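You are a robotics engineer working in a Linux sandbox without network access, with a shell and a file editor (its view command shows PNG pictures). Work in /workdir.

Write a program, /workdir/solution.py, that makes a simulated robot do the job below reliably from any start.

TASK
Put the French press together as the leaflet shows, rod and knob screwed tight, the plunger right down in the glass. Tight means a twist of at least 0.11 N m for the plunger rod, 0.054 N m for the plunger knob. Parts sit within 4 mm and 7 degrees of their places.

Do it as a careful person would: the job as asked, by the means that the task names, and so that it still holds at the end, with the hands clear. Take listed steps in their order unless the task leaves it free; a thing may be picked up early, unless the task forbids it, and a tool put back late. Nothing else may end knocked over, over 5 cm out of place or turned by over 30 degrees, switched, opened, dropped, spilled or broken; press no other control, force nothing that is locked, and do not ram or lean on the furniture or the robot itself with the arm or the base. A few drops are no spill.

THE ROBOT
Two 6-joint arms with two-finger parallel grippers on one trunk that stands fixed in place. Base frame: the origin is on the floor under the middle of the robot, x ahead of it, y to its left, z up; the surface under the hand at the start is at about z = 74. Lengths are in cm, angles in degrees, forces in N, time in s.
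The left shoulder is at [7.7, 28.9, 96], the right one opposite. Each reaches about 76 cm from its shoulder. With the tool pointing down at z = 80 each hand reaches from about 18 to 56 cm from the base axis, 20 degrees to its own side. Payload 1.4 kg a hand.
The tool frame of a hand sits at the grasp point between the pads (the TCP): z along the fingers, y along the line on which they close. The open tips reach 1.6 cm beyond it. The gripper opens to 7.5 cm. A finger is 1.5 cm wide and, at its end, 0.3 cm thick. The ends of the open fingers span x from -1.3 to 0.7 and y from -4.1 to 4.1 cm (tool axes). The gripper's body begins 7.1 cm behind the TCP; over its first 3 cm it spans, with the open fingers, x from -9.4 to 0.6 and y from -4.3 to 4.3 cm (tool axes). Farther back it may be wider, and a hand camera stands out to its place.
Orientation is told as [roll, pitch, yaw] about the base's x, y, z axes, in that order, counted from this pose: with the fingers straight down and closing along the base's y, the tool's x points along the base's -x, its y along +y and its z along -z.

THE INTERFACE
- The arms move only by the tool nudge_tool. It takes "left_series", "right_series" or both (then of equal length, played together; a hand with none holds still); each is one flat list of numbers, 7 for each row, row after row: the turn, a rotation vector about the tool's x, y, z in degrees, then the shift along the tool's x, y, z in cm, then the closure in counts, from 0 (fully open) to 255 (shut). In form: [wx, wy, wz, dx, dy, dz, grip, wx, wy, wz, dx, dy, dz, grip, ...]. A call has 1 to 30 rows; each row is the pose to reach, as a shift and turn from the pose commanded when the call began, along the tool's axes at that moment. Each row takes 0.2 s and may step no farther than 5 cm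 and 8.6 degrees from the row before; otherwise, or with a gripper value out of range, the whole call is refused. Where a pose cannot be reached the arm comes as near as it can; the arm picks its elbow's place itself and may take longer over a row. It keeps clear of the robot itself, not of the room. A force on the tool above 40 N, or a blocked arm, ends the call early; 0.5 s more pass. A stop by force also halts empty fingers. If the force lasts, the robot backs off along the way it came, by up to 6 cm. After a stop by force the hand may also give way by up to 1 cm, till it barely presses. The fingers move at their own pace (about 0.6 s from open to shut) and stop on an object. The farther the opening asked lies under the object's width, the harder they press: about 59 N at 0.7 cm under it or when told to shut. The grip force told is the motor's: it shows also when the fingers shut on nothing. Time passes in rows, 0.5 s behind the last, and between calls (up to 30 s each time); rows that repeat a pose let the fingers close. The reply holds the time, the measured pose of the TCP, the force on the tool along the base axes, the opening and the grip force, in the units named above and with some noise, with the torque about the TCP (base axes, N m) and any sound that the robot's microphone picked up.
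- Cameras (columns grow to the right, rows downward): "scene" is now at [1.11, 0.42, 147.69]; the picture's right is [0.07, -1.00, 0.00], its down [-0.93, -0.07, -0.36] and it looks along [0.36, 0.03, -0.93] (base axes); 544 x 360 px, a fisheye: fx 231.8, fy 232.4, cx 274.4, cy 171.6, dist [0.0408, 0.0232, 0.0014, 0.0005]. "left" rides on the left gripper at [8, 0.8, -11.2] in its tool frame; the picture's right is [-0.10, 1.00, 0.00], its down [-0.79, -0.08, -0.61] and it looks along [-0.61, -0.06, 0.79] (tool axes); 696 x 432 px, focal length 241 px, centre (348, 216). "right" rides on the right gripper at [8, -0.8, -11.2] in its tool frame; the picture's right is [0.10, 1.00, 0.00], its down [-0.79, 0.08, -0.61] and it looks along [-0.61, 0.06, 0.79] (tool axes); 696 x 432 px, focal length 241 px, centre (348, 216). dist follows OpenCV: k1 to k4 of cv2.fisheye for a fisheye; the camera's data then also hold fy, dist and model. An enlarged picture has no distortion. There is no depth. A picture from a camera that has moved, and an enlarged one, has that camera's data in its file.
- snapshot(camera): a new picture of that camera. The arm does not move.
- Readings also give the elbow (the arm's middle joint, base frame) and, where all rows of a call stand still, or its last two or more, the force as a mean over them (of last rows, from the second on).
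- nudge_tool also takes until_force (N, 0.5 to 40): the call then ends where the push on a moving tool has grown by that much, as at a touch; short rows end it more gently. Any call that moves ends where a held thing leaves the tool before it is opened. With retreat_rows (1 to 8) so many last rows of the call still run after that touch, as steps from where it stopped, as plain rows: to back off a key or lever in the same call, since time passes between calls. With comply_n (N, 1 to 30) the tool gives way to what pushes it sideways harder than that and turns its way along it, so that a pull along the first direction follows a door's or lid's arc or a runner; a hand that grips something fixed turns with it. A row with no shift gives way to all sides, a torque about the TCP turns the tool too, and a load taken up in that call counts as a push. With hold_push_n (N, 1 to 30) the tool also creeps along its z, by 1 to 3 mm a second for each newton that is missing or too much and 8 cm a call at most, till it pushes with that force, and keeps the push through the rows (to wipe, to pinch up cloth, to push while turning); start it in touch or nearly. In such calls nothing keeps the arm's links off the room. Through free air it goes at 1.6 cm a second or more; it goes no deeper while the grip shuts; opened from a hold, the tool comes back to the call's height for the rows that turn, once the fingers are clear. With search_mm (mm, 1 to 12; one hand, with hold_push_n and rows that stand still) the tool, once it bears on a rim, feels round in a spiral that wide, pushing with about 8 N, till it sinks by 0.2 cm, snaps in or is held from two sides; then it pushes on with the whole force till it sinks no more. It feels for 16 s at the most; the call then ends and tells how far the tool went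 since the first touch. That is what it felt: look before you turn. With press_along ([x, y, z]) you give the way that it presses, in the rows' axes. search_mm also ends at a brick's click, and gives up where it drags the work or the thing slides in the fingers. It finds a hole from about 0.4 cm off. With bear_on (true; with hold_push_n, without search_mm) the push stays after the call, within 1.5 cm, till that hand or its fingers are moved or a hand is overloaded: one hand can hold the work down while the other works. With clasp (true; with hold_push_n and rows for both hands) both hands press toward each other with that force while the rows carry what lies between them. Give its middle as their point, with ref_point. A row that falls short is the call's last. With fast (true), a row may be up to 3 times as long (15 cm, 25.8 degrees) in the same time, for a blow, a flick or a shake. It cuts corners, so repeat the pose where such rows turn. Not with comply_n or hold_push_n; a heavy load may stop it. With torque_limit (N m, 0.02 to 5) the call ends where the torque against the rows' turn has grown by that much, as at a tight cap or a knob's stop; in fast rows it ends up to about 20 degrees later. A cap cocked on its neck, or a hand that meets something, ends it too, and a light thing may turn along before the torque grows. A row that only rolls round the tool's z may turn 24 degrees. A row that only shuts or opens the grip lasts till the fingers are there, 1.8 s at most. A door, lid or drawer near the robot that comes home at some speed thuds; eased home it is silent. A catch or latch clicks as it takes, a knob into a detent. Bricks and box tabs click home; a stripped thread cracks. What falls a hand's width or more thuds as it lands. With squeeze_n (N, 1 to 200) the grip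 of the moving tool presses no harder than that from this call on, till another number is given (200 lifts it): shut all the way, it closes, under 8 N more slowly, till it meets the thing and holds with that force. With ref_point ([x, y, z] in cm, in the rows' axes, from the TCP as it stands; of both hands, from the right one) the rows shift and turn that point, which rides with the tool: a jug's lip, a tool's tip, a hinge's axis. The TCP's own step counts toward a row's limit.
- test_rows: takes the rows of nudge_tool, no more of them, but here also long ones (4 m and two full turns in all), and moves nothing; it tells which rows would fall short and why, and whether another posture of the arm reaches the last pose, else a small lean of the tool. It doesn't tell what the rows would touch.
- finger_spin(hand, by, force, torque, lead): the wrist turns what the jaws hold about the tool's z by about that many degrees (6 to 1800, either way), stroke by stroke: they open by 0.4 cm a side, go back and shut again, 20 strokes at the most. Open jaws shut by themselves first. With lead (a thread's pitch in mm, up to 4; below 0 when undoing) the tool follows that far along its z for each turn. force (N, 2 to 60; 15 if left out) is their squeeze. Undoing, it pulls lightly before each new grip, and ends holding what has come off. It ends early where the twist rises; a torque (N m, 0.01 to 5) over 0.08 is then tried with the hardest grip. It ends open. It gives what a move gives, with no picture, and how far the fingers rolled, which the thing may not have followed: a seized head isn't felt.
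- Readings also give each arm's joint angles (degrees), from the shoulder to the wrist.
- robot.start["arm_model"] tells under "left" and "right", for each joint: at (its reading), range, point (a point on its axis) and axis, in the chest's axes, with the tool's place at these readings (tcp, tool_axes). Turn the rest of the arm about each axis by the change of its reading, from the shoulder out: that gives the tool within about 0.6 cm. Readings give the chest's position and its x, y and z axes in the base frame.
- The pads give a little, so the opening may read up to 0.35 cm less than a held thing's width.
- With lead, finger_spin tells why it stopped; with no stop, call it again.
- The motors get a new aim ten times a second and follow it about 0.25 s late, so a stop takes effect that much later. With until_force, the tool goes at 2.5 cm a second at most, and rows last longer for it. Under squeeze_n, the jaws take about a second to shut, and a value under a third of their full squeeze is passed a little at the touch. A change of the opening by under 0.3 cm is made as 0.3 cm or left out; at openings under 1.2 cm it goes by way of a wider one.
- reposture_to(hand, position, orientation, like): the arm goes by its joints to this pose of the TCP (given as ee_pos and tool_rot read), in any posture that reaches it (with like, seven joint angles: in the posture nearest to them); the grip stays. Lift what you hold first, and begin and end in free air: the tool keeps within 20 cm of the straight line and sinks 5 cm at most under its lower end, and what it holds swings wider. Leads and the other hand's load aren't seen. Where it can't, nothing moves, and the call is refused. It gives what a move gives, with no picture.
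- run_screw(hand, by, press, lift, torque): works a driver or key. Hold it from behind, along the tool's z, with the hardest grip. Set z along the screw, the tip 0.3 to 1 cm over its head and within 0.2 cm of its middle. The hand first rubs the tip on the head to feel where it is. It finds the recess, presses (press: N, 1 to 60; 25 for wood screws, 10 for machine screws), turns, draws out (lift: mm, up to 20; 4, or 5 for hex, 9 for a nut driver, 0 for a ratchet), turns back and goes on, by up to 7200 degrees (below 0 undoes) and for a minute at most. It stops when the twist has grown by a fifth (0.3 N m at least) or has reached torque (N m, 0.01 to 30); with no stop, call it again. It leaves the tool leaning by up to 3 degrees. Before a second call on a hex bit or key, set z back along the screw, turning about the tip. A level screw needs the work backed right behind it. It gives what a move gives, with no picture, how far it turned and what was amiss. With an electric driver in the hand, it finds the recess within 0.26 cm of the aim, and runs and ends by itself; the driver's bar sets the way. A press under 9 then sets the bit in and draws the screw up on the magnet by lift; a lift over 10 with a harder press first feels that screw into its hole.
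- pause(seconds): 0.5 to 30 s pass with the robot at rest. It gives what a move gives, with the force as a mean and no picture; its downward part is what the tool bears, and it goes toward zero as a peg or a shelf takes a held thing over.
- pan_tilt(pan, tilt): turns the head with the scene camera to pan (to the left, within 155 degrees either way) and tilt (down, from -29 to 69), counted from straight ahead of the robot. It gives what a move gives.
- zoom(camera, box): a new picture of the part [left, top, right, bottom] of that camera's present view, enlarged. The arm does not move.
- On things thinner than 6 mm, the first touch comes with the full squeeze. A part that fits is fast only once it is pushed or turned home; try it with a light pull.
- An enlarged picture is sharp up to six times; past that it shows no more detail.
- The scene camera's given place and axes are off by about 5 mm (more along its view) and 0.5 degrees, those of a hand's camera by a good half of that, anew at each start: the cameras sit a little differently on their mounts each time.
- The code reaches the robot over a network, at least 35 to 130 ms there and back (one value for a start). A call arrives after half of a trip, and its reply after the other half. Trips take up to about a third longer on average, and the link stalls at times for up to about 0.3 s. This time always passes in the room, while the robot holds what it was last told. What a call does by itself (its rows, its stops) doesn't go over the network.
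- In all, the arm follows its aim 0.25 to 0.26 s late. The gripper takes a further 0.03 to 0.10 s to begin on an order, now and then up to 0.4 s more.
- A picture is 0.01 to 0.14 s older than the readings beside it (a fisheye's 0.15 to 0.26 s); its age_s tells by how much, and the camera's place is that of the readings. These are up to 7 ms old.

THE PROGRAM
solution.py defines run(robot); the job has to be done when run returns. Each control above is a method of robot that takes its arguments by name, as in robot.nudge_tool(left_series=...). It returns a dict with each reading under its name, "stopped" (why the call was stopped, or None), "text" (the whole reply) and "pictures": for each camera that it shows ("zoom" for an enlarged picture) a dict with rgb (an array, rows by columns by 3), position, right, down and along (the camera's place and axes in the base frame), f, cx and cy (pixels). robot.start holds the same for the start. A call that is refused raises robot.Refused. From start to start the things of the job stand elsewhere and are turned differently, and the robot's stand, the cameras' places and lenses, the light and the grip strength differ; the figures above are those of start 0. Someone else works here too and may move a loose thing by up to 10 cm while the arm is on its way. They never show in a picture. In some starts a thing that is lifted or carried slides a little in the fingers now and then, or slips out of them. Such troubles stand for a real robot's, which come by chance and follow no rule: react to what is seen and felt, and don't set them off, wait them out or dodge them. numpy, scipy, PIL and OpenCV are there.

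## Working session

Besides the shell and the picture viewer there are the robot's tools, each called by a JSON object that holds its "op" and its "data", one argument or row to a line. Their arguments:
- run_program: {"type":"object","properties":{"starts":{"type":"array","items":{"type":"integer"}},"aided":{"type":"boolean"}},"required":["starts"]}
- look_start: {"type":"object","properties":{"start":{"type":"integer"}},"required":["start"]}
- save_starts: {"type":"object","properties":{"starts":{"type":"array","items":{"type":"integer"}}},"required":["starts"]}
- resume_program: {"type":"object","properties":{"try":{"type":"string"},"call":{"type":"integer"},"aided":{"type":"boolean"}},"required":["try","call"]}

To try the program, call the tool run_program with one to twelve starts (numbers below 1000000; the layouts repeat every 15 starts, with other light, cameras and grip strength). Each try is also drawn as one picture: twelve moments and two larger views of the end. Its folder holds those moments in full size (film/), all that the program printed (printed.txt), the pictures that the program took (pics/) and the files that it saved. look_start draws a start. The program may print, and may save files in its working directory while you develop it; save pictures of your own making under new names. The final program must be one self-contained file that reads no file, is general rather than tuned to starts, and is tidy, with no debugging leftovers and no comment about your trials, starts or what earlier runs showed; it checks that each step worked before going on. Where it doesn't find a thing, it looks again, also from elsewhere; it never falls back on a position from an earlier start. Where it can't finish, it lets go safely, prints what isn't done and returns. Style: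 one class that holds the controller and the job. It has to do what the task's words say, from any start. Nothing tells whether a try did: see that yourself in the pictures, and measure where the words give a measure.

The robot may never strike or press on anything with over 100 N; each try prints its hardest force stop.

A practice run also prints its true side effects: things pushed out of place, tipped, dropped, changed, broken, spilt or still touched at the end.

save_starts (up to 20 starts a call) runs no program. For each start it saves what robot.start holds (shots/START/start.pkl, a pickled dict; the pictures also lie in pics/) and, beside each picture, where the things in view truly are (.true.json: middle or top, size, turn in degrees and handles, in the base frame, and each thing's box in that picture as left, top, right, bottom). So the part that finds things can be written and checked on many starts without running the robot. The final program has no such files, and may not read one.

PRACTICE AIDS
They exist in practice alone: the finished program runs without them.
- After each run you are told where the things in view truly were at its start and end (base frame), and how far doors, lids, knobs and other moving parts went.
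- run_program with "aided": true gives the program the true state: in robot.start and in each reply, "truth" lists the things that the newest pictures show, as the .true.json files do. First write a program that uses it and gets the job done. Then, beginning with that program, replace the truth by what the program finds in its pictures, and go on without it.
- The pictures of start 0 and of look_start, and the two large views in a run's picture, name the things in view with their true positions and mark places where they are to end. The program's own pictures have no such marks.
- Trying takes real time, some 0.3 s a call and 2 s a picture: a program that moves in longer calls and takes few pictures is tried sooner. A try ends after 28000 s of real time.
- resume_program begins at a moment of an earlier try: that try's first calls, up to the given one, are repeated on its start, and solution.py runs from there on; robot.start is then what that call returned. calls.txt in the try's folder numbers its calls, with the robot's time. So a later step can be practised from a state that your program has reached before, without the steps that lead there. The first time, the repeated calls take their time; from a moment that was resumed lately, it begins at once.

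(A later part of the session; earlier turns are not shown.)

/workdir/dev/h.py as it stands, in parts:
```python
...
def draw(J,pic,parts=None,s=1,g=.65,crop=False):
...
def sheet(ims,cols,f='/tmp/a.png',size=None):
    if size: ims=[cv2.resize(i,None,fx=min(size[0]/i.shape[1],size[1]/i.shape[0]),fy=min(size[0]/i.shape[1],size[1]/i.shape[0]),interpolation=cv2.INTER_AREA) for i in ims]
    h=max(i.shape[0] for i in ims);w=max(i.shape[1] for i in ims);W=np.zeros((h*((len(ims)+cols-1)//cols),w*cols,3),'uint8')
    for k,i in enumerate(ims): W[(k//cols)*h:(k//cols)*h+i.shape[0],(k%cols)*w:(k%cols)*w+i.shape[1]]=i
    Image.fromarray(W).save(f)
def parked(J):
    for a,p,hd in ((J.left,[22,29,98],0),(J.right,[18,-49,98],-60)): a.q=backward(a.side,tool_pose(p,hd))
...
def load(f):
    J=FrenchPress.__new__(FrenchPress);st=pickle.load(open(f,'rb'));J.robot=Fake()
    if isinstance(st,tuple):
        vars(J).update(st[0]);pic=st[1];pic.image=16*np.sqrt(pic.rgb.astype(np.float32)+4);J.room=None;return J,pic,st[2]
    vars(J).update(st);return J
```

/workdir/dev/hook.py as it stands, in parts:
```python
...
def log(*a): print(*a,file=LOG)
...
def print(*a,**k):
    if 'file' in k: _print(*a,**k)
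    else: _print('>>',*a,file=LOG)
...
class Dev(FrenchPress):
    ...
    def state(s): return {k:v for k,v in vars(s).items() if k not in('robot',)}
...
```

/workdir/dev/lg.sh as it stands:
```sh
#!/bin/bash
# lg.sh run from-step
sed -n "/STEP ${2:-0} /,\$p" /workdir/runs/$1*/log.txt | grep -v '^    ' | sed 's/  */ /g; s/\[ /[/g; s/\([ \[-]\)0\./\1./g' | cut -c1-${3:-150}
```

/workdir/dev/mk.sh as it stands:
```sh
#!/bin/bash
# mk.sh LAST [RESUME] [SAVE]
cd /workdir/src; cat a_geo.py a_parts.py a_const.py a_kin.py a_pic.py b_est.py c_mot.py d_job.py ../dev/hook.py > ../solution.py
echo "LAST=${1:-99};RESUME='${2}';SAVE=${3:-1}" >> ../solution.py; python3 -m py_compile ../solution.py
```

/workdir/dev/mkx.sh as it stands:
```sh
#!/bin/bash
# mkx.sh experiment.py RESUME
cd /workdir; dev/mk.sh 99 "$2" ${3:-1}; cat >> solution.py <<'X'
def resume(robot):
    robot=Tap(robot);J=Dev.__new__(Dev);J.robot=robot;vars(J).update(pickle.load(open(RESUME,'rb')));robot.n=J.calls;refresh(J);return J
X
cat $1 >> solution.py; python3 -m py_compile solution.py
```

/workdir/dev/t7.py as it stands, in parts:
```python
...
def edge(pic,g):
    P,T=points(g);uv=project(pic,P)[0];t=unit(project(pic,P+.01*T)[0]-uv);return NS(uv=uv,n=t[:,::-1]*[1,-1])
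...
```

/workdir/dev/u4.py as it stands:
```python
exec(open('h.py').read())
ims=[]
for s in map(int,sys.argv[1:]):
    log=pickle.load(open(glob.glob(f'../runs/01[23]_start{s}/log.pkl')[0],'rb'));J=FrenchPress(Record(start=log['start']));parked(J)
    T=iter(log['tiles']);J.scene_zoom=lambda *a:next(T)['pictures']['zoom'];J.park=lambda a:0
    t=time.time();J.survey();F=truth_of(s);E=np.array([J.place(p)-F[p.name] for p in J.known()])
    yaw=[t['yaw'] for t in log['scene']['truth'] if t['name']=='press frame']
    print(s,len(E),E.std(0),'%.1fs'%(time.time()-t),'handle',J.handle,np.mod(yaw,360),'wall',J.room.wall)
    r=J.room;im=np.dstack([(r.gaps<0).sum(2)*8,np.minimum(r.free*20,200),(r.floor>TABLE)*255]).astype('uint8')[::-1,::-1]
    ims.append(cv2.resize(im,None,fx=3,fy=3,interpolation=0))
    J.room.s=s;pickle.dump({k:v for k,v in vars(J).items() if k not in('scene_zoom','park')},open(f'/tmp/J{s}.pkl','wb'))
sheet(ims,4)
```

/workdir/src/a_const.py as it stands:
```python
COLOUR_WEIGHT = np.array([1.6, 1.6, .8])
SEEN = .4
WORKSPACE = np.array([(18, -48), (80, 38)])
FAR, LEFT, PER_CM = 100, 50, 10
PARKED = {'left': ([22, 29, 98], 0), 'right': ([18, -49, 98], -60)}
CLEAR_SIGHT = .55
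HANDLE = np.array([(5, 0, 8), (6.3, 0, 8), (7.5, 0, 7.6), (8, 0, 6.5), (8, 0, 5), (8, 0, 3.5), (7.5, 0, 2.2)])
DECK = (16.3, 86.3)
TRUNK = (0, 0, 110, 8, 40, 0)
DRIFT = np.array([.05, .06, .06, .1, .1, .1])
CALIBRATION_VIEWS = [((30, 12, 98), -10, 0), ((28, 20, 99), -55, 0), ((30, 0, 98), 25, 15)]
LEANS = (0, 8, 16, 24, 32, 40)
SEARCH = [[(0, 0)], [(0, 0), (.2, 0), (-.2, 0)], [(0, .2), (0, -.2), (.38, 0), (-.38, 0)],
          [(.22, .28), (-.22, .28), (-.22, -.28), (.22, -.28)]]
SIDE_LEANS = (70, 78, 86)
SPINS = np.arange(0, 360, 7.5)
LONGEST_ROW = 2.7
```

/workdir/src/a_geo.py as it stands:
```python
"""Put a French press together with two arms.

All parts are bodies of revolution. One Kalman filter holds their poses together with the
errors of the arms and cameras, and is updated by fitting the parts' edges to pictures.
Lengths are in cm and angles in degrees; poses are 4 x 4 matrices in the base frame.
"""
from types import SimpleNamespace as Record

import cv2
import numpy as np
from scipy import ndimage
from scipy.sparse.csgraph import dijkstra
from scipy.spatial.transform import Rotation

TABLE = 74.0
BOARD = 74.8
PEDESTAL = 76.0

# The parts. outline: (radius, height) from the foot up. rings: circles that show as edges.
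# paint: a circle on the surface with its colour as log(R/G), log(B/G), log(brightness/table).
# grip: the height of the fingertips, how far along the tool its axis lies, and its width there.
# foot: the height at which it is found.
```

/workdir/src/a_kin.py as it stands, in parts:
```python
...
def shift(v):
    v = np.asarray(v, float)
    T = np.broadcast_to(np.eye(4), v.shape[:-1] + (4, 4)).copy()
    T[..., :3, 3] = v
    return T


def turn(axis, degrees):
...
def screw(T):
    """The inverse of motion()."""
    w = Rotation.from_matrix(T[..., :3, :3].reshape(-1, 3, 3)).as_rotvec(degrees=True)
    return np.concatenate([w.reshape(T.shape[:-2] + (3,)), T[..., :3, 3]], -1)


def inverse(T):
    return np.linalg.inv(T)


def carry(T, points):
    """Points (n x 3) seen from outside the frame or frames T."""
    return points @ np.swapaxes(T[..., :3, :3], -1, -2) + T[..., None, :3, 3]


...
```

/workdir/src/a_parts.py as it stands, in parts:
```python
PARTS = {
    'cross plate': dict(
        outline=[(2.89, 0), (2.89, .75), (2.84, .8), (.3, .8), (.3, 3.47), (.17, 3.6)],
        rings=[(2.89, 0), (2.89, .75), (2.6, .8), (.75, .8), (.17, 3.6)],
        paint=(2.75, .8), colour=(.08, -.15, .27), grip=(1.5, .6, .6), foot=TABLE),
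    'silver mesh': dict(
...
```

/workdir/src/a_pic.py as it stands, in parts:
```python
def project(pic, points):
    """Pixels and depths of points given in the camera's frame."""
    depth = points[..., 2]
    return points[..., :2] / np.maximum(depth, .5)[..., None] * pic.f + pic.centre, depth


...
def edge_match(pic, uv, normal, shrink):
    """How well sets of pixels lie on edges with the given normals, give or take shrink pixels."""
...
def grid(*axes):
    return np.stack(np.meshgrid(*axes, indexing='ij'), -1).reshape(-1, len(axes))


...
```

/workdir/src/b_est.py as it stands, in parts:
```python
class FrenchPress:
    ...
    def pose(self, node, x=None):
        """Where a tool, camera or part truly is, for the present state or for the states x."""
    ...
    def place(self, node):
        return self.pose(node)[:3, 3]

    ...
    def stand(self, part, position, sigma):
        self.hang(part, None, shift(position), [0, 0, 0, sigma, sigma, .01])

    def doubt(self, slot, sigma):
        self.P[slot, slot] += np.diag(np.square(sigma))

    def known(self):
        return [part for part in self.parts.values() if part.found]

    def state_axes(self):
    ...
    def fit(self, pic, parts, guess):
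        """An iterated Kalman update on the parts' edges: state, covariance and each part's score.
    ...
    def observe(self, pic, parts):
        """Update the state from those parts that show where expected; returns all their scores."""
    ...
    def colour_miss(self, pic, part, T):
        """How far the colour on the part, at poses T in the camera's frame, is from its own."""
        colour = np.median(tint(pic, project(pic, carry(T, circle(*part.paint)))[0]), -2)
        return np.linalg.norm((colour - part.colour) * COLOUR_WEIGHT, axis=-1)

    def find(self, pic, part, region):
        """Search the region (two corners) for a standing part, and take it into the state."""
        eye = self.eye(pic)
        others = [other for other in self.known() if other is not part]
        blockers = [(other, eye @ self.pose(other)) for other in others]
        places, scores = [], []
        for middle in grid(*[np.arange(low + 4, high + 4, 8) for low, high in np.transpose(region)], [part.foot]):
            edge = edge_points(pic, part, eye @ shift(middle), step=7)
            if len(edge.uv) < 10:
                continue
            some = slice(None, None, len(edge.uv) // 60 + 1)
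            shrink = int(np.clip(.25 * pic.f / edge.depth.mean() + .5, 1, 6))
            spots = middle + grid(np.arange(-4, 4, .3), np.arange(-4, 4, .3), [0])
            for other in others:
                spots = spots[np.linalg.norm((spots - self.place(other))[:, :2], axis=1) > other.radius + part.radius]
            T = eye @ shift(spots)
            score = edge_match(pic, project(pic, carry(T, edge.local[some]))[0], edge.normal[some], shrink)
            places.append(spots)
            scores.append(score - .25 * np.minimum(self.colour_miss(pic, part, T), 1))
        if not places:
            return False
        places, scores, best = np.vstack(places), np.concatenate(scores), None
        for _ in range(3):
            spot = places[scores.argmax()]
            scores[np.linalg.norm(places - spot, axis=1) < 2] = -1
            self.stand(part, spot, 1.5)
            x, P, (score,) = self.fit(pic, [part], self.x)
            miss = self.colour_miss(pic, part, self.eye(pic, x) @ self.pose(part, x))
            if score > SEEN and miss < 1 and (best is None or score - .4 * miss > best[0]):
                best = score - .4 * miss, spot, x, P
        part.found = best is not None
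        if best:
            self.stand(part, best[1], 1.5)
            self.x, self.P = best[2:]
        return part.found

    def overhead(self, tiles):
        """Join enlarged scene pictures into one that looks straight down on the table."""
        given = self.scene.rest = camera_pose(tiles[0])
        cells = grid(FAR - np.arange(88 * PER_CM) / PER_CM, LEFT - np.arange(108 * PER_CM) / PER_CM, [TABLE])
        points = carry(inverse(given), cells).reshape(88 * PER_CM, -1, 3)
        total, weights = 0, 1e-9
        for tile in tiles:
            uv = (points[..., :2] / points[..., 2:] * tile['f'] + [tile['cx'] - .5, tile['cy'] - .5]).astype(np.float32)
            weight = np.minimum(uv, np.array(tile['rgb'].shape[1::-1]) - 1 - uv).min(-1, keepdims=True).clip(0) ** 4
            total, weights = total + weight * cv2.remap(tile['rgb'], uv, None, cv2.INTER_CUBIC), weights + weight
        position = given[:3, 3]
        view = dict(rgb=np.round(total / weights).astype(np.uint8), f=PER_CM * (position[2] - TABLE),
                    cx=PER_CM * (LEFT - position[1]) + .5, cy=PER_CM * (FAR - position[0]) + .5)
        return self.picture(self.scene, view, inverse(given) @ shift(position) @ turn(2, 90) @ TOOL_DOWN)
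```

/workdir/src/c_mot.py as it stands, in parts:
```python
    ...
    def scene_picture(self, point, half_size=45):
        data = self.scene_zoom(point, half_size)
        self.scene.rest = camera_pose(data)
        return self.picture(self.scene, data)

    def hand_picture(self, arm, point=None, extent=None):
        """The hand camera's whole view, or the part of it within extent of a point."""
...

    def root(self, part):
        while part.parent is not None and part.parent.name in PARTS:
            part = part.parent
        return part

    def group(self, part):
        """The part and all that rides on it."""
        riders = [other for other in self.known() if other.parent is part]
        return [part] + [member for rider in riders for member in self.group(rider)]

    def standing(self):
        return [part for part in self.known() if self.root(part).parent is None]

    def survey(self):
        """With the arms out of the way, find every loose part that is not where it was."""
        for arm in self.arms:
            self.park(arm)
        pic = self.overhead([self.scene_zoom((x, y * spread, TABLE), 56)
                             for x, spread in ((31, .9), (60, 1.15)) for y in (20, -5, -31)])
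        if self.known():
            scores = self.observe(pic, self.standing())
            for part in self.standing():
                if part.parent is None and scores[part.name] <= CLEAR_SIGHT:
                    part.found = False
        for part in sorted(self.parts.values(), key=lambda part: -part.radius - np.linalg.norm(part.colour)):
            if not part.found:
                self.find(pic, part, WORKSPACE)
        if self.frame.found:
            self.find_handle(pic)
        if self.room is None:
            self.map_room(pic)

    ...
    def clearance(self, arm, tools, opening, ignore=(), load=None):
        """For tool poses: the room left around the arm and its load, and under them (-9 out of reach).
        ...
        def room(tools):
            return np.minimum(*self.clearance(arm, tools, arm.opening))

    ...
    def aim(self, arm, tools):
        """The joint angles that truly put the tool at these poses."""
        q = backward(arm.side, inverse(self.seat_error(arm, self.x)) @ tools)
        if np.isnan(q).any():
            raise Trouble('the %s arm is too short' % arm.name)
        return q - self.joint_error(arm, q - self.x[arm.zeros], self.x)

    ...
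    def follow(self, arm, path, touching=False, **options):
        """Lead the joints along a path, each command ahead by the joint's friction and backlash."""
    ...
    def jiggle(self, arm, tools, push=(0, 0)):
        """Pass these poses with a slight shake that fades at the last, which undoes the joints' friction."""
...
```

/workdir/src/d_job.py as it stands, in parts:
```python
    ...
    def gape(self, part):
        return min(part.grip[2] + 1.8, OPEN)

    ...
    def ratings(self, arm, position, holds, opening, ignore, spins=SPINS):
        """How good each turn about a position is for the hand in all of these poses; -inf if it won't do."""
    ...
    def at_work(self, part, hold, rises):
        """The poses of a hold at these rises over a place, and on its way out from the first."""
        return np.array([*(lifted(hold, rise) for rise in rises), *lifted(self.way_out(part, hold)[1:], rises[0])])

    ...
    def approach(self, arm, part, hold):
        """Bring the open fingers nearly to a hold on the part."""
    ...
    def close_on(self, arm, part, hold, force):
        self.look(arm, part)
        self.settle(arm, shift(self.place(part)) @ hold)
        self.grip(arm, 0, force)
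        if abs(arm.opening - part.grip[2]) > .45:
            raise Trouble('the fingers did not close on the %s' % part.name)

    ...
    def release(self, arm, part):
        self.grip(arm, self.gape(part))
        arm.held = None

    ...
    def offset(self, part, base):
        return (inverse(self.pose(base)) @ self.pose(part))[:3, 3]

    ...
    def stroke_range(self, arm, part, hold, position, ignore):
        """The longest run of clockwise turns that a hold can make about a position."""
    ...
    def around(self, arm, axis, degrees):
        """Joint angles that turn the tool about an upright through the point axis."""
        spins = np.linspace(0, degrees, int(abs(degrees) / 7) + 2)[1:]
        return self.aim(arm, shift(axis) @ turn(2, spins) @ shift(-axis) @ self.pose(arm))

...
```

```bash
cd /workdir/dev; cat > w2.py <<'X'
exec(open('h.py').read())
J=load('../runs/032_start0/s10.pkl');part=J.bush;parked(J)
off=J.place(part)-[54.9,-9.7,74];print(off)
J.stand(part,np.array([62,-7.7,74])+off,.1)
tip=J.place(J.rod)+[0,0,16.7];st=J.group(J.cross)
for arm in J.arms:
  for lean in LEANS+(48,):
    hold=J.hold(part,lean)
    m=J.ratings(arm,J.place(part),J.at_work(part,hold,(0,3)),J.gape(part),[part]+J.arms)
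    tools=shift(J.place(part))@turn(2,SPINS)@hold
    a,u=J.clearance(arm,tools,J.gape(part),[part]+J.arms)
    m2=J.ratings(arm,tip,J.at_work(part,hold,(-6.95,2.5)),J.gape(part),st+[part]+J.arms)
    print(arm.name,lean,m.max().round(1),(a>-9).sum(),a.max().round(1),u.max().round(2),m2.max().round(1))
r=J.room;im=np.dstack([(r.gaps<0).sum(2)*8,np.minimum(r.free*20,200),(r.floor>TABLE)*255]).astype('uint8')[::-1,::-1]
J2,pic,_=load('../runs/033_start0/o114.pkl')
sheet([cv2.resize(im,None,fx=5,fy=5,interpolation=0),cv2.resize(draw(J2,pic),None,fx=.6,fy=.6)],2)
X
python3 w2.py
```

```text
[-0.24  0.01 -0.03]
left 0 -inf 0 -9.0 -9.0 3.0
left 8 -inf 0 -9.0 -9.0 4.0
left 16 -inf 0 -9.0 -9.0 4.3
left 24 -inf 0 -9.0 -9.0 4.3
left 32 -inf 0 -9.0 -9.0 4.3
left 40 -inf 0 -9.0 -9.0 4.3
left 48 0.4 9 1.0 0.06 4.3
right 0 -inf 0 -9.0 -9.0 3.1
right 8 -inf 0 -9.0 -9.0 4.1
right 16 -inf 0 -9.0 -9.0 4.3
right 24 -inf 0 -9.0 -9.0 4.3
right 32 -inf 13 -0.6 0.19 4.3
right 40 1.5 15 0.8 0.19 4.3
right 48 2.1 17 1.1 0.06 4.3
```

View /tmp/a.png

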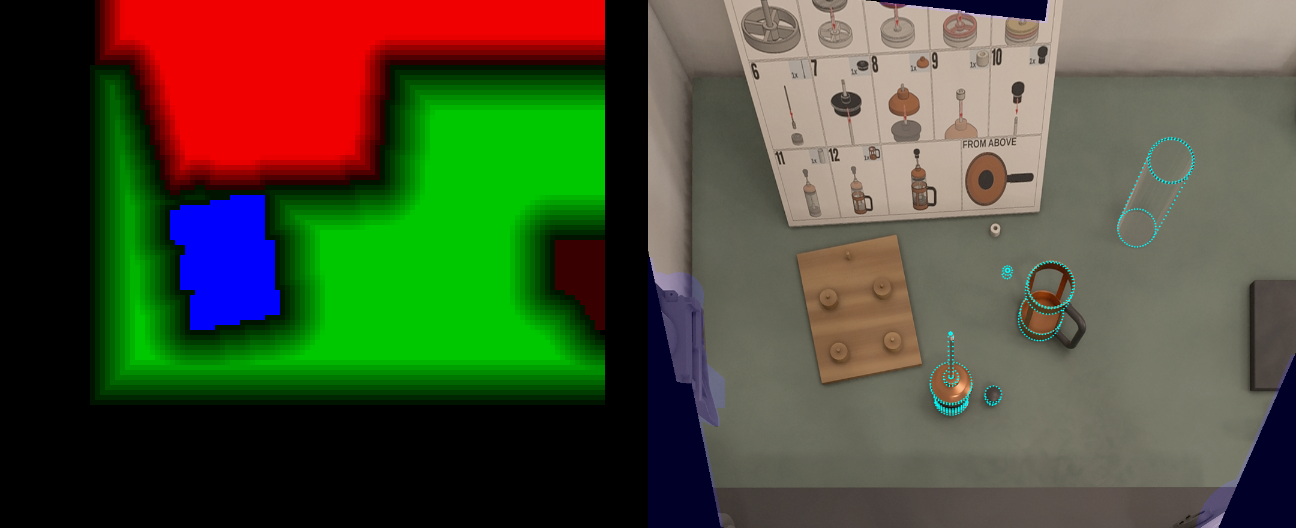

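```bash
cd /workdir/dev; cat > w2.py <<'X'
exec(open('h.py').read())
J0=load('../runs/032_start0/s10.pkl')
J,pic,_=load('../runs/033_start0/o114.pkl');J.room=J0.room
J.observe(pic,J.standing())
for p in J.bush,J.cross: p.found=False
print(J.find(pic,J.bush,WORKSPACE),J.place(J.bush))
print(J.find(pic,J.cross,WORKSPACE),J.place(J.cross))
X
python3 w2.py
```

```text
True [61.74 -7.66 74.  ]
True [66.16 21.25 74.  ]
```

```bash
cd /workdir; sed -i 's/^LEANS = .*/LEANS = (0, 8, 16, 24, 32, 40, 48)/' src/a_const.py; dev/mk.sh 12 /workdir/runs/032_start0/s10.pkl 1
```

```text
(no output)
```

{"op": "resume_program", "data": {
  "try": "032_start0",
  "call": 422,
  "aided": true
}}

```text
start 0: the program ran to its end; ended at 1039 s after 18 calls; force stops 0; side effects: none; picture: runs/034_start0/film.png
truly, at the start (base frame, cm): press frame middle [45.4, -16.9, 78.4], turned -138.0 degrees; glass beaker middle [62.4, -31.6, 80.1], turned 131.0 degrees; cross plate middle [56.6, -0.8, 75.8], turned 88.0 degrees; silver mesh middle [49.7, 19.9, 76.2], turned -79.0 degrees; red spacer middle [51.4, 11.0, 76.2], turned -79.0 degrees; gold mesh middle [40.9, 18.1, 76.2], turned -79.0 degrees; spiral plate middle [42.6, 9.3, 76.3], turned -79.0 degrees; splash guard middle [27.0, 4.1, 75.2], turned 120.0 degrees; copper lid middle [25.8, -19.7, 75.3], turned -129.0 degrees; guide bush middle [54.9, -9.7, 74.4], turned -10.0 degrees; plunger rod middle [57.0, 16.7, 83.1], turned -169.0 degrees; plunger knob middle [33.6, -7.2, 75.5], turned 25.0 degrees; drying board middle [48.6, 15.1, 75.3], turned -79.0 degrees; press leaflet middle [73.5, 6.4, 87.3], turned -87.0 degrees
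truly, at the end (base frame, cm): press frame middle [45.4, -16.9, 78.4], turned -138.0 degrees; glass beaker middle [62.4, -31.6, 80.1], turned 131.0 degrees; cross plate middle [33.9, -0.5, 75.8], turned 45.0 degrees; silver mesh middle [33.8, -0.5, 75.0], turned 48.0 degrees; red spacer middle [33.8, -0.4, 75.4], turned -163.0 degrees; gold mesh middle [33.8, -0.4, 75.8], turned 159.0 degrees; spiral plate middle [33.8, -0.5, 76.3], turned 135.0 degrees; splash guard middle [33.8, -0.5, 79.0], turned 105.0 degrees; copper lid middle [33.8, -0.5, 80.6], turned -160.0 degrees; guide bush middle [62.0, -7.8, 74.4], turned -12.0 degrees; plunger rod middle [33.9, -0.5, 84.9], turned -173.0 degrees; plunger knob middle [33.6, -7.2, 75.5], turned 25.0 degrees; price sign middle [28.0, -57.0, 77.0], turned -86.0 degrees; slate middle [44.0, -56.0, 74.7], turned -90.0 degrees; drying board middle [48.6, 15.0, 75.3], turned -79.0 degrees
failed at step 10 AttributeError: 'NoneType' object has no attribute 'name'
```

```bash
cd /workdir; dev/lg.sh 034 10 200 | grep -v settle
```

```text
STEP 10 call 422 t 1006.8
 pick right guide bush lean 16 q [23. 65. 55. 45. 96. 22.]
 route r 3 [54. -10. 79.] .2s
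 o112 c426 r f240 bus89 gla68 fra75 | .3 .18
 o113 c430 r f240 bus03 gla66 fra78 | .2 .08
>> trouble the guide bush is not where it was
 route r 4 [18. -49. 98.] .2s
 o114 c440 s f749 cro46 sil77 red60 gol63 spi75 rod78 gua57 lid76 bus04 kno74 gla71 fra74 | .0 .03
Traceback (most recent call last):
 File "solution.py", line 1431, in run
 File "solution.py", line 1329, in attempt
 File "solution.py", line 1357, in <lambda>
 File "solution.py", line 1235, in slip_on
 File "solution.py", line 1411, in pick
AttributeError: 'NoneType' object has no attribute 'name'
```

```bash
cd /workdir; python3 - <<'X'
p='src/b_est.py';s=open(p).read()
s=s.replace('''    def known(self):
        return [part for part in self.parts.values() if part.found]
''','''    def root(self, part):
        while part.parent is not None and part.parent.name in PARTS:
            part = part.parent
        return part

    def group(self, part):
        """The part and all that rides on it."""
        riders = [other for other in self.parts.values() if other.parent is part]
        return [part] + [member for rider in riders for member in self.group(rider)]

    def known(self):
        return [part for part in self.parts.values() if self.root(part).found]

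    def standing(self):
        return [part for part in self.known() if self.root(part).parent is None]
''')
a=s.index("    def find(self, pic");b=s.index("    def overhead(")
s=s[:a]+'''    def find(self, pic, part, region):
        """Search the region (two corners) for a standing part with its riders, and take it into the state."""
        eye, group = self.eye(pic), self.group(part)
        others = [other for other in self.standing() if self.root(other) is not part]
        face = [member for member in group if member is part or member.radius > 2][-1]
        places, scores = [], []
        for middle in grid(*[np.arange(low + 4, high + 4, 8) for low, high in np.transpose(region)], [part.foot]):
            self.stand(part, middle, 0)
            edges = self.edges(pic, group, step=7)
            points = np.vstack([carry(self.pose(member), edge.local) for member, edge in zip(group, edges)])
            spots = middle + grid(np.arange(-4, 4, .3), np.arange(-4, 4, .3), [0])
            for other in others:
                spots = spots[np.linalg.norm((spots - self.place(other))[:, :2], axis=1) > other.radius + part.radius]
            if self.room is not None:
                spots = spots[ndimage.map_coordinates(self.room.gaps[..., 2], (spots[:, :2] + [0, 60]).T, order=0) > -.4]
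            if len(points) < 10 or not len(spots):
                continue
            some, T = slice(None, None, len(points) // 60 + 1), eye @ shift(spots - middle)
            shrink = int(np.clip(.25 * pic.f / carry(eye, points)[:, 2].mean() + .5, 1, 6))
            normal = np.vstack([edge.normal for edge in edges])
            score = edge_match(pic, project(pic, carry(T, points[some]))[0], normal[some], shrink)
            places.append(spots)
            scores.append(score - .25 * np.minimum(self.colour_miss(pic, face, T @ self.pose(face)), 1))
        best = None
        if places:
            places, scores = np.vstack(places), np.concatenate(scores)
            for _ in range(3):
                spot = places[scores.argmax()]
                scores[np.linalg.norm(places - spot, axis=1) < 2] = -1
                self.stand(part, spot, 1.5)
                x, P, fits = self.fit(pic, group, self.x)
                score = fits[[member is face for member in group]][0]
                miss = self.colour_miss(pic, face, self.eye(pic, x) @ self.pose(face, x))
                if score > SEEN and miss < 1 and (best is None or score - .4 * miss > best[0]):
                    best = score - .4 * miss, spot, x, P
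        if best:
            self.stand(part, best[1], 1.5)
            self.x, self.P = best[2:]
        part.found = best is not None
        return part.found

'''+s[b:]
open(p,'w').write(s)
p='src/c_mot.py';s=open(p).read()
a=s.index("    def root(self");b=s.index("    def survey(")
s=s[:a]+s[b:]
s=s.replace('''                if part.parent is None and scores[part.name] <= CLEAR_SIGHT:
''','''                if part.parent is None and np.nanmax([0, *(scores[p.name] for p in self.group(part))]) <= CLEAR_SIGHT:
''')
s=s.replace('''            if not part.found:
                self.find(''','''            if part.parent is None and not part.found:
                self.find(''')
open(p,'w').write(s)
X
cd dev; python3 w2.py; time python3 u4.py 0 1 2 3 4 5 6 7
```

```text
True [61.74 -7.66 74.  ]
True [33.58 -0.37 74.  ]
0 12 [0.05 0.05 0.  ] 8.5s handle 224 [222.] wall 43.0
1 12 [0.14 0.15 0.  ] 7.0s handle 24 [28.] wall 49.0
2 12 [0.05 0.05 0.  ] 7.8s handle 132 [126.] wall 43.0
3 12 [0.17 0.1  0.  ] 8.1s handle 220 [216.] wall 43.0
4 12 [0.13 0.08 0.  ] 8.1s handle 68 [74.] wall 42.0
5 12 [0.05 0.03 0.  ] 7.7s handle 332 [262.] wall 43.0Traceback (most recent call last):
  File "/workdir/dev/u4.py", line 4, in <module>
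    log=pickle.load(open(glob.glob(f'../runs/01[23]_start{s}/log.pkl')[0],'rb'));J=FrenchPress(Record(start=log['start']));parked(J)
                         ~~~~~~~~~~~~~~~~~~~~~~~~~~~~~~~~~~~~~~~~~~~~~^^^
IndexError: list index out of range

real	0m48.368s
user	0m54.654s
sys	0m0.686s
```

```bash
cd /workdir; dev/mk.sh 12 /workdir/runs/032_start0/s10.pkl 1
```

```text
(no output)
```

{"op": "resume_program", "data": {
  "try": "032_start0",
  "call": 422,
  "aided": true
}}

```text
start 0: the program ran to its end; ended at 1189 s after 88 calls; force stops 0; side effects: none; picture: runs/035_start0/film.png
truly, at the start (base frame, cm): press frame middle [45.4, -16.9, 78.4], turned -138.0 degrees; glass beaker middle [62.4, -31.6, 80.1], turned 131.0 degrees; cross plate middle [56.6, -0.8, 75.8], turned 88.0 degrees; silver mesh middle [49.7, 19.9, 76.2], turned -79.0 degrees; red spacer middle [51.4, 11.0, 76.2], turned -79.0 degrees; gold mesh middle [40.9, 18.1, 76.2], turned -79.0 degrees; spiral plate middle [42.6, 9.3, 76.3], turned -79.0 degrees; splash guard middle [27.0, 4.1, 75.2], turned 120.0 degrees; copper lid middle [25.8, -19.7, 75.3], turned -129.0 degrees; guide bush middle [54.9, -9.7, 74.4], turned -10.0 degrees; plunger rod middle [57.0, 16.7, 83.1], turned -169.0 degrees; plunger knob middle [33.6, -7.2, 75.5], turned 25.0 degrees; drying board middle [48.6, 15.1, 75.3], turned -79.0 degrees; press leaflet middle [73.5, 6.4, 87.3], turned -87.0 degrees
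truly, at the end (base frame, cm): press frame middle [45.4, -16.9, 78.4], turned -138.0 degrees; glass beaker middle [62.4, -31.6, 80.1], turned 131.0 degrees; cross plate middle [33.9, -0.3, 75.8], turned 44.0 degrees; silver mesh middle [33.9, -0.3, 75.0], turned 47.0 degrees; red spacer middle [33.9, -0.3, 75.4], turned -164.0 degrees; gold mesh middle [33.9, -0.3, 75.8], turned 158.0 degrees; spiral plate middle [33.9, -0.3, 76.3], turned 134.0 degrees; splash guard middle [34.0, -0.3, 79.0], turned 104.0 degrees; copper lid middle [34.0, -0.4, 80.6], turned -161.0 degrees; guide bush middle [34.0, -0.3, 82.4], turned 28.0 degrees; plunger rod middle [33.9, -0.3, 84.9], turned -174.0 degrees; plunger knob middle [33.9, -0.3, 94.4], turned -94.0 degrees; drying board middle [48.6, 15.0, 75.3], turned -79.0 degrees; press leaflet middle [73.5, 6.4, 87.3], turned -87.0 degrees
```

```bash
cd /workdir; dev/lg.sh 035 10 200 | grep -v settle
```

```text
STEP 10 call 422 t 1006.8
 pick right guide bush lean 16 q [23. 65. 55. 45. 96. 22.]
 route r 3 [54. -10. 79.] .1s
 o112 c426 r f240 bus86 gla68 fra77 | .3 .19
 o113 c429 r f240 bus05 gla75 fra76 | .0 .01
>> trouble the guide bush is not where it was
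 route r 4 [18. -49. 98.] .2s
 o114 c439 s f749 cro47 sil76 red62 gol62 spi76 rod77 gua57 lid76 bus05 kno75 gla71 fra74 | .0 .04
 pick right guide bush lean 40 q [25. 63. 67. 13. 106. 20.]
 route r 3 [61. -8. 79.] .1s
 o115 c443 r f240 bus87 gla85 | .2 .08
 o116 c446 r f240 bus84 gla81 | .0 .04
 width 1.47 26.9
 route r 3 [33. -1. 97.] .2s
 o117 c453 r f240 rod73 lid70 fra84 | .4 .12 held [-. . . -. -.]
 o118 c453 r f240 bus87 | .0 .00 held [-.14 .92 -.01 .01 -.02]
 o119 c457 r f620 rod80 bus84 | .2 .11 held [.21 -1.46 .08 .01 -.03]
 o120 c457 s f1358 cro43 sil82 red64 gol72 spi64 gua65 lid73 kno71 | .0 .02 held [-. .01 . -. -. ]
 o121 c461 r f625 rod82 bus87 | .0 .03 held [.12 -.51 .03 . -.01]
 o122 c461 s f1356 cro38 sil77 red60 gol72 spi68 gua70 lid75 kno70 | .0 .00 held [. . -. . .]
>> enter (0, 0) [.34 .41 -.11] [-.5 -1.2 2. ]
 o123 c466 r f625 rod81 bus84 | .0 .02 held [-.02 -.13 .02 . . ]
 o124 c466 s f1359 cro37 sil75 red59 gol72 spi68 gua70 lid72 kno68 | .1 .04 held [. -. -. . .]
 o125 c469 r f625 rod82 bus84 | .1 .05 held [.07 -.01 .02 . -.01]
 o126 c469 s f1356 cro45 sil77 red59 gol72 spi69 gua70 lid75 kno72 | .0 .00 held [. -. -. . .]
>> enter (0, 0) [.07 .04 -.75] [-.5 -.4 -1. ]
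>> sink 1.2390104066135024 [-.04 -.03 .14] [-.7 -.4 -.8]
>> sink 2.4780208132270047 [.07 -.01 .16] [-1.3 -.3 -.3]
>> sink 3.717031219840507 [.03 -.03 .07] [-.1 -1.7 .3]
>> sink 4.9560416264540095 [-.02 .04 .03] [-.6 .6 -1. ]
>> sink 6.195052033067512 [-. .07 .11] [-.4 -.1 .1]
 o127 c478 r f240 rod78 lid81 bus85 fra85 | .2 .06
 err rod[-.21 .21 .09] gua[-.23 .23 .03] lid[-.22 .22 .02] bus[-.22 .22 -.19] [('lid', [79.3, 82.0]), ('bus', [82.0, 82.9])]
STEP 11 call 478 t 1122.3
 pick right plunger knob lean 32 q [33. 27. 127. 7. 63. -53.]
 route r 2 [33. -7. 80.] .1s
 o128 c482 r f240 cro69 sil78 red79 gol78 spi77 gua81 lid70 bus77 kno75 fra72 | .2 .16
 o129 c485 r f240 cro62 sil74 red78 gol80 spi78 rod80 gua78 lid72 kno76 fra71 | .1 .04
 width 2.51 58.7
 route r 3 [34. -1. 98.] .1s
 o130 c493 r f240 rod69 lid81 bus83 | .3 .13 held [-. . . -. .]
 o131 c493 r f240 kno71 | .0 .00 held [-.01 .35 -.12 . -.01]
 o132 c498 r f625 rod73 kno70 | .2 .08 held [-.25 .48 -.07 -.01 .03]
 o133 c498 s f1359 cro41 sil76 red64 gol71 spi72 rod77 gua62 lid63 bus82 kno64 fra75 | .1 .12 held [-.03 -.14 .03 . -.02]
 o134 c503 r f622 rod83 kno68 | .1 .06 held [-.22 .23 -.02 -.01 .01]
 o135 c503 s f1358 cro38 sil78 red61 gol72 spi70 rod80 gua70 lid70 bus78 fra77 | .0 .00 held [. . . . -.]
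>> enter (0, 0) [.08 .12 -.31] [-1.2 .3 .5]
>> stroke 157.5 [-.52 .36 -.07] [.1 -2. 3.3] [-.07 .04 -.03]
 o136 c509 r f240 rod76 lid74 bus88 kno75 gla66 fra82 | .5 .18
>> started [. . 16.36] .6249557995521969
 err gua[-.16 .05 .06] lid[-.16 .14 .08] bus[-.15 .04 .02] kno[-.01 -. .1 ] [('bus', [82.0, 82.9]), ('kno', [92.9, 95.9])]
STEP 12 call 510 t 1188.9
```

```bash
cd /workdir; cat > dev/ex10.py <<'X'
def run(robot):
    J=resume(robot);robot=J.robot;part=J.knob
    choices = []
    for arm in J.arms:
        for lean in LEANS[:4]:
            hold = J.hold(part, lean)
            spins = J.stroke_range(arm, part, hold, J.place(part), J.group(J.cross) + J.arms)
            choices.append((len(spins) - .3 * lean, arm, hold, spins,lean));log(arm.name,lean,len(spins))
    _, arm, hold, spins,lean = max(choices, key=lambda choice: choice[0])
    hold, sweep = turn(2, spins[0]) @ hold, spins[0] - spins[-1]
    J.approach(arm,part,hold)
    def yaws():
        J.doubt(J.cross.slot,[0,0,0,.2,.2,0]);J.doubt(part.slot, [.2, .2, 0, 0, 0, .08]);J.observe(J.hand_picture(arm,J.place(part),4),J.standing());J.scene_picture(J.place(J.cross))
        k,a,b=[robot.truth[n]['yaw'] for n in('plunger knob','plunger rod','cross plate')]
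        return b,(a-b)%360,(k-a)%360,J.offset(part,J.rod)[2].round(2),robot.truth['plunger knob']['centre']
    def go(press,limit,sweep,rate):
        J.close_on(arm,part,hold,200)
        start=J.pose(arm);J.jiggle(arm,start[None],(0,press));t0=arm.torque.copy();f0=arm.force.copy();ax=J.place(part)
        path=J.aim(arm,shift(ax)@turn(2,np.linspace(0,-sweep,int(sweep/rate)+2)[1:])@shift(-ax)@start)
        try:
            J.follow(arm,path,True,push=press,torque_limit=limit);r='ran';lag=arm.command-arm.q
        except Trouble as t: r=str(t).split('stopped')[2][:12];lag=None
        log('X',press,limit,r,'turned',screw(J.pose(arm)@inverse(start))[2].round(1),'lag',lag,'F',f0[2],arm.force,'T',t0[2],arm.torque[2])
        if lag is not None: J.jiggle(arm,J.pose(arm)[None],(press,0))
        J.release(arm,part);log('X    yaws',*yaws())
        J.follow(arm,J.around(arm,J.place(part),-screw(J.pose(arm)@inverse(start))[2]%360 if sweep>100 else -screw(J.pose(arm)@inverse(start))[2]))
        return lag is None
    for i in range(16):
        if go(8,.03,sweep,7): break
    J.calls=robot.n;pickle.dump(J.state(),open('s50.pkl','wb'));log('call',robot.n)
    for press,limit in ((14,.03),(14,.05),(14,.07),(14,.09),(20,.11),(20,.13),(25,.16),(25,.2),(30,.25)):
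        go(press,limit,40,1.5)
X
dev/mkx.sh dev/ex10.py /workdir/runs/035_start0/s12.pkl 0
```

```text
(no output)
```

{"op": "resume_program", "data": {
  "try": "035_start0",
  "call": 510,
  "aided": true
}}

```text
start 0: the program ran to its end; ended at 1425 s after 120 calls; force stops 0; side effects: none; picture: runs/036_start0/film.png
truly, at the start (base frame, cm): press frame middle [45.4, -16.9, 78.4], turned -138.0 degrees; glass beaker middle [62.4, -31.6, 80.1], turned 131.0 degrees; cross plate middle [56.6, -0.8, 75.8], turned 88.0 degrees; silver mesh middle [49.7, 19.9, 76.2], turned -79.0 degrees; red spacer middle [51.4, 11.0, 76.2], turned -79.0 degrees; gold mesh middle [40.9, 18.1, 76.2], turned -79.0 degrees; spiral plate middle [42.6, 9.3, 76.3], turned -79.0 degrees; splash guard middle [27.0, 4.1, 75.2], turned 120.0 degrees; copper lid middle [25.8, -19.7, 75.3], turned -129.0 degrees; guide bush middle [54.9, -9.7, 74.4], turned -10.0 degrees; plunger rod middle [57.0, 16.7, 83.1], turned -169.0 degrees; plunger knob middle [33.6, -7.2, 75.5], turned 25.0 degrees; drying board middle [48.6, 15.1, 75.3], turned -79.0 degrees; press leaflet middle [73.5, 6.4, 87.3], turned -87.0 degrees
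truly, at the end (base frame, cm): press frame middle [45.4, -16.9, 78.4], turned -138.0 degrees; glass beaker middle [62.4, -31.6, 80.1], turned 131.0 degrees; cross plate middle [33.8, 0.2, 75.8], turned 42.0 degrees; silver mesh middle [33.7, 0.2, 75.0], turned 45.0 degrees; red spacer middle [33.8, 0.2, 75.4], turned -166.0 degrees; gold mesh middle [33.7, 0.2, 75.8], turned 156.0 degrees; spiral plate middle [33.7, 0.2, 76.3], turned 131.0 degrees; splash guard middle [33.8, 0.2, 79.0], turned 102.0 degrees; copper lid middle [33.8, 0.2, 80.6], turned -163.0 degrees; guide bush middle [33.8, 0.2, 82.4], turned 27.0 degrees; plunger rod middle [33.8, 0.2, 84.9], turned -176.0 degrees; plunger knob middle [33.8, 0.2, 94.3], turned -97.0 degrees; price sign middle [28.0, -57.0, 77.0], turned -86.0 degrees; drying board middle [48.6, 15.0, 75.3], turned -79.0 degrees; slate middle [44.0, -56.0, 74.7], turned -90.0 degrees; press leaflet middle [73.5, 6.4, 87.3], turned -87.0 degrees
```

```bash
cd /workdir; grep -v '^  settle\|^  o\|the torque grew' runs/036_start0/log.txt | cut -c1-200
```

```text
left 0 3
left 8 20
left 16 22
left 24 22
right 0 2
right 8 19
right 16 22
right 24 22
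  route r 2 [ 18. -49.  98.] 0.2s
  route l 2 [34. -0. 99.] 0.1s
X 8 0.03  in row 6 (l turned -35.0 lag None F 8.4 [ 0.2 -0.9  1.2] T 0.0 0.02
X    yaws 44.0 142.0 45.0 16.26 [33.9, -0.4, 94.4]
call 529
X 14 0.03  in row 3 (l turned -2.5 lag None F 12.1 [-0.5 -0.6  1.6] T 0.02 0.02
X    yaws 45.0 141.0 42.0 16.32 [33.9, -0.4, 94.4]
X 14 0.05 ran turned -40.0 lag [ 0.32  3.73  1.96 -0.96  0.63 -0.44] F 14.2 [-1.2  1.7 11.7] T -0.04 0.03
X    yaws 44.0 142.0 2.0 16.27 [33.9, -0.4, 94.4]
X 14 0.07 ran turned -39.9 lag [ 0.52  3.83  1.91 -0.66  0.93 -0.55] F 10.1 [-1.2  2.3 12.3] T 0.01 0.0
X    yaws 44.0 142.0 322.0 16.43 [33.9, -0.4, 94.4]
X 14 0.09 ran turned -40.2 lag [ 0.24  3.65  2.02 -1.09  1.   -0.42] F 11.4 [ 0.1  1.1 13.2] T 0.01 -0.01
X    yaws 42.0 142.0 282.0 16.29 [33.8, 0.0, 94.4]
X 20 0.11 ran turned -39.9 lag [ 0.22  5.26  2.88 -1.13  1.2  -0.62] F 17.3 [-0.1  1.1 17.8] T 0.0 0.02
X    yaws 42.0 142.0 242.0 16.26 [33.8, 0.0, 94.4]
X 20 0.13 ran turned -39.7 lag [ 0.3   5.25  3.06 -1.12  1.12 -0.77] F 19.6 [-1.1  1.4 18.4] T -0.02 -0.03
X    yaws 42.0 142.0 202.0 16.26 [33.8, 0.0, 94.4]
X 25 0.16 ran turned -40.2 lag [ 0.25  6.17  4.25 -1.69  1.34 -0.35] F 19.8 [-2.3  1.  21.8] T -0.05 0.03
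X    yaws 42.0 142.0 162.0 16.45 [33.9, 0.0, 94.4]
X 25 0.2 ran turned -40.2 lag [ 0.3   6.28  3.6  -1.6   1.68 -0.48] F 21.4 [-0.7  2.5 20.2] T -0.02 -0.03
X    yaws 42.0 142.0 119.0 16.45 [33.8, 0.2, 94.4]
X 30 0.25 ran turned -40.0 lag [ 0.15  7.47  4.23 -1.52  1.76 -0.74] F 24.7 [-0.9  1.9 25.6] T -0.03 0.01
X    yaws 42.0 142.0 79.0 16.43 [33.8, 0.2, 94.3]
```

```bash
cd /workdir; sed -i 's/if go(8,.03,sweep,7)/if go(8,.06,sweep,7)/; s/for press,limit in ((14,.03).*/for press,limit in ((14,.04),(14,.06),(14,.08),(14,.1),(20,.12),(20,.14),(25,.17),(25,.2),(30,.25),(35,.3),(35,.4)):/' dev/ex10.py; dev/mkx.sh dev/ex10.py /workdir/runs/035_start0/s12.pkl 0
```

```text
(no output)
```

{"op": "resume_program", "data": {
  "try": "035_start0",
  "call": 510,
  "aided": true
}}

```text
start 0: the program crashed; ended at 1746 s after 271 calls; force stops 0; side effects: none; picture: runs/037_start0/film.png
truly, at the start (base frame, cm): press frame middle [45.4, -16.9, 78.4], turned -138.0 degrees; glass beaker middle [62.4, -31.6, 80.1], turned 131.0 degrees; cross plate middle [56.6, -0.8, 75.8], turned 88.0 degrees; silver mesh middle [49.7, 19.9, 76.2], turned -79.0 degrees; red spacer middle [51.4, 11.0, 76.2], turned -79.0 degrees; gold mesh middle [40.9, 18.1, 76.2], turned -79.0 degrees; spiral plate middle [42.6, 9.3, 76.3], turned -79.0 degrees; splash guard middle [27.0, 4.1, 75.2], turned 120.0 degrees; copper lid middle [25.8, -19.7, 75.3], turned -129.0 degrees; guide bush middle [54.9, -9.7, 74.4], turned -10.0 degrees; plunger rod middle [57.0, 16.7, 83.1], turned -169.0 degrees; plunger knob middle [33.6, -7.2, 75.5], turned 25.0 degrees; drying board middle [48.6, 15.1, 75.3], turned -79.0 degrees; press leaflet middle [73.5, 6.4, 87.3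], turned -87.0 degrees
truly, at the end (base frame, cm): press frame middle [45.4, -16.9, 78.4], turned -138.0 degrees; glass beaker middle [62.4, -31.6, 80.1], turned 131.0 degrees; cross plate middle [36.1, -0.9, 75.8], turned -29.0 degrees; silver mesh middle [36.1, -0.8, 75.0], turned -27.0 degrees; red spacer middle [36.1, -0.8, 75.4], turned 121.0 degrees; gold mesh middle [36.1, -0.8, 75.8], turned 83.0 degrees; spiral plate middle [36.1, -0.8, 76.3], turned 57.0 degrees; splash guard middle [36.1, -0.9, 79.0], turned 5.0 degrees; copper lid middle [36.1, -0.8, 80.6], turned 100.0 degrees; guide bush middle [36.1, -0.8, 82.4], turned -72.0 degrees; plunger rod middle [36.1, -0.9, 84.9], turned 87.0 degrees; plunger knob middle [36.1, -0.9, 93.9], turned -38.0 degrees; price sign middle [28.0, -57.0, 77.0], turned -86.0 degrees; drying board middle [48.6, 15.0, 75.3], turned -79.0 degrees; slate middle [44.0, -56.0, 74.7], turned -90.0 degrees; press leaflet middle [73.5, 6.4, 87.3], turned -87.0 degrees
Traceback (most recent call last):
  File "solution.py", line 1473, in run
    go(press,limit,40,1.5)
    ~~^^^^^^^^^^^^^^^^^^^^
  File "solution.py", line 1458, in go
    J.close_on(arm,part,hold,200)
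    ~~~~~~~~~~^^^^^^^^^^^^^^^^^^^
  File "solution.py", line 1091, in close_on
    self.look(arm, part)
    ~~~~~~~~~^^^^^^^^^^^
  File "solution.py", line 1075, in look
    raise Trouble('the %s is not where it was' % part.name)
<run_path>.Trouble: the plunger knob is not where it was
```

```bash
cd /workdir; grep -v '^  settle\|^  o\|the torque grew' runs/037_start0/log.txt | tail -n +11 | cut -c1-200
```

```text
X 8 0.06 ran turned -142.4 lag [ 0.27  1.64  1.11  0.39 -0.74 -0.4 ] F 5.9 [ 0.  -1.8  7.3] T -0.03 0.01
X    yaws 43.0 142.0 298.0 16.48 [33.9, -0.3, 94.4]
X 8 0.06 ran turned -142.7 lag [ 0.17  1.72  1.06  0.26 -0.54 -0.37] F 6.2 [0.6 0.1 5.6] T 0.01 0.05
X    yaws 42.0 142.0 156.0 16.41 [33.9, -0.3, 94.4]
X 8 0.06 ran turned -142.7 lag [ 0.3   1.64  0.95  0.36 -0.48 -0.07] F 7.0 [-0.6  0.4  6. ] T -0.01 0.01
X    yaws 42.0 142.0 13.0 16.37 [33.9, -0.3, 94.3]
X 8 0.06 ran turned -142.8 lag [ 0.19  2.1   0.66  0.46 -0.58 -0.11] F 9.7 [ 1.3 -0.7  6.6] T -0.01 0.02
X    yaws 42.0 142.0 230.0 16.36 [33.9, -0.3, 94.3]
X 8 0.06 ran turned -142.7 lag [ 0.12  1.61  1.05  0.36 -0.65 -0.33] F 8.3 [ 0.7 -0.7  7.4] T -0.01 0.0
X    yaws 42.0 142.0 87.0 16.29 [33.9, -0.3, 94.2]
X 8 0.06 ran turned -142.5 lag [ 0.14  1.38  1.46 -0.36 -0.65 -0.44] F 6.1 [ 0.7 -1.   6.8] T 0.03 0.03
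X    yaws 41.0 142.0 305.0 16.22 [33.9, -0.2, 94.2]
X 8 0.06 ran turned -142.7 lag [ 0.19  1.37  1.3  -0.05 -0.53 -0.27] F 2.9 [ 2.4 -1.6  6.9] T -0.04 0.05
X    yaws 41.0 142.0 161.0 16.21 [34.1, -0.2, 94.2]
X 8 0.06 ran turned -142.6 lag [ 0.21  1.91  0.95  0.51 -0.5  -0.38] F 7.3 [ 1.9 -1.7  7.4] T -0.01 0.0
X    yaws 40.0 142.0 20.0 16.11 [34.1, -0.2, 94.1]
X 8 0.06 ran turned -142.4 lag [ 0.24  1.43  1.52  0.11 -0.82 -0.52] F 5.7 [ 1.5 -1.7  7.1] T -0.01 0.05
X    yaws 40.0 142.0 237.0 16.06 [34.1, -0.2, 94.1]
X 8 0.06 ran turned -142.5 lag [ 0.41  1.19  1.28 -1.11 -0.26 -0.27] F 4.4 [ 0.9 -0.4  5.9] T 0.0 0.01
X    yaws 38.0 142.0 94.0 16.0 [34.2, 0.0, 94.0]
X 8 0.06 ran turned -142.7 lag [ 0.16  1.5   1.15  0.32 -0.57 -0.22] F 5.0 [ 1.5 -1.2  7. ] T 0.01 -0.01
X    yaws 38.0 141.0 313.0 15.97 [34.2, 0.0, 94.0]
X 8 0.06 ran turned -142.6 lag [ 0.16  1.5   1.26  0.62 -0.48 -0.25] F 8.5 [ 2.  -1.8  8.5] T 0.01 0.0
X    yaws 38.0 142.0 169.0 16.04 [34.4, -0.2, 94.0]
X 8 0.06 ran turned -142.6 lag [ 0.19  2.04  0.47  0.89 -0.73 -0.24] F 5.3 [ 2.1 -2.1  7.3] T 0.0 0.04
X    yaws 38.0 142.0 27.0 15.96 [34.4, -0.2, 93.9]
X 8 0.06 ran turned -142.5 lag [ 0.16  1.29  1.24  0.6  -1.24 -0.57] F 7.4 [ 0.6 -0.2  6. ] T -0.04 0.01
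X    yaws 30.0 141.0 254.0 15.93 [34.7, 0.1, 93.9]
X 8 0.06  in row 3 (l turned -9.8 lag None F 7.3 [ 2.3 -3.1  3. ] T 0.04 -0.03
X    yaws 28.0 140.0 247.0 15.92 [34.5, -0.1, 93.9]
call 684
X 14 0.04  in row 3 (l turned -0.9 lag None F 12.5 [ 1.5 -1.6  1.9] T -0.02 -0.02
X    yaws 28.0 140.0 246.0 15.99 [34.5, -0.1, 93.9]
X 14 0.06  in row 18 ( turned -24.1 lag None F 12.5 [ 0.8 -0.1  1.1] T -0.03 0.02
X    yaws 20.0 134.0 236.0 15.96 [34.8, 0.0, 93.9]
X 14 0.08  in row 3 (l turned -2.0 lag None F 12.4 [-0.1 -0.3  1.6] T 0.01 -0.03
X    yaws 20.0 132.0 236.0 15.97 [34.8, -0.1, 93.9]
X 14 0.1  in row 11 ( turned -14.5 lag None F 12.0 [ 1.1 -0.5  3.5] T -0.03 0.01
X    yaws 7.0 131.0 235.0 15.94 [35.3, -0.3, 93.9]
X 20 0.12  in row 3 (l turned -1.3 lag None F 16.6 [ 1.9 -2.4  4. ] T 0.0 0.01
X    yaws 7.0 129.0 236.0 15.98 [35.3, -0.5, 93.9]
X 20 0.14  in row 6 (l turned -5.7 lag None F 18.4 [ 0.2 -0.1  2.8] T -0.03 0.0
X    yaws 5.0 126.0 236.0 15.99 [35.2, -0.5, 93.9]
X 25 0.17  in row 3 (l turned -1.4 lag None F 22.4 [-0.6 -1.   2.8] T 0.02 0.01
X    yaws 6.0 123.0 236.0 16.0 [35.1, -0.6, 93.9]
X 25 0.2  in row 5 (l turned -5.2 lag None F 22.8 [-0.2  0.   2.4] T 0.01 -0.02
X    yaws 4.0 121.0 235.0 15.98 [34.8, -0.5, 93.9]
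X 30 0.25 ran turned -38.4 lag [ 0.57  7.19  4.53  0.38  0.61 -1.33] F 24.6 [-0.6  1.1 26.3] T -0.01 0.13
X    yaws -29.0 116.0 235.0 15.97 [36.1, -0.9, 93.9]
```

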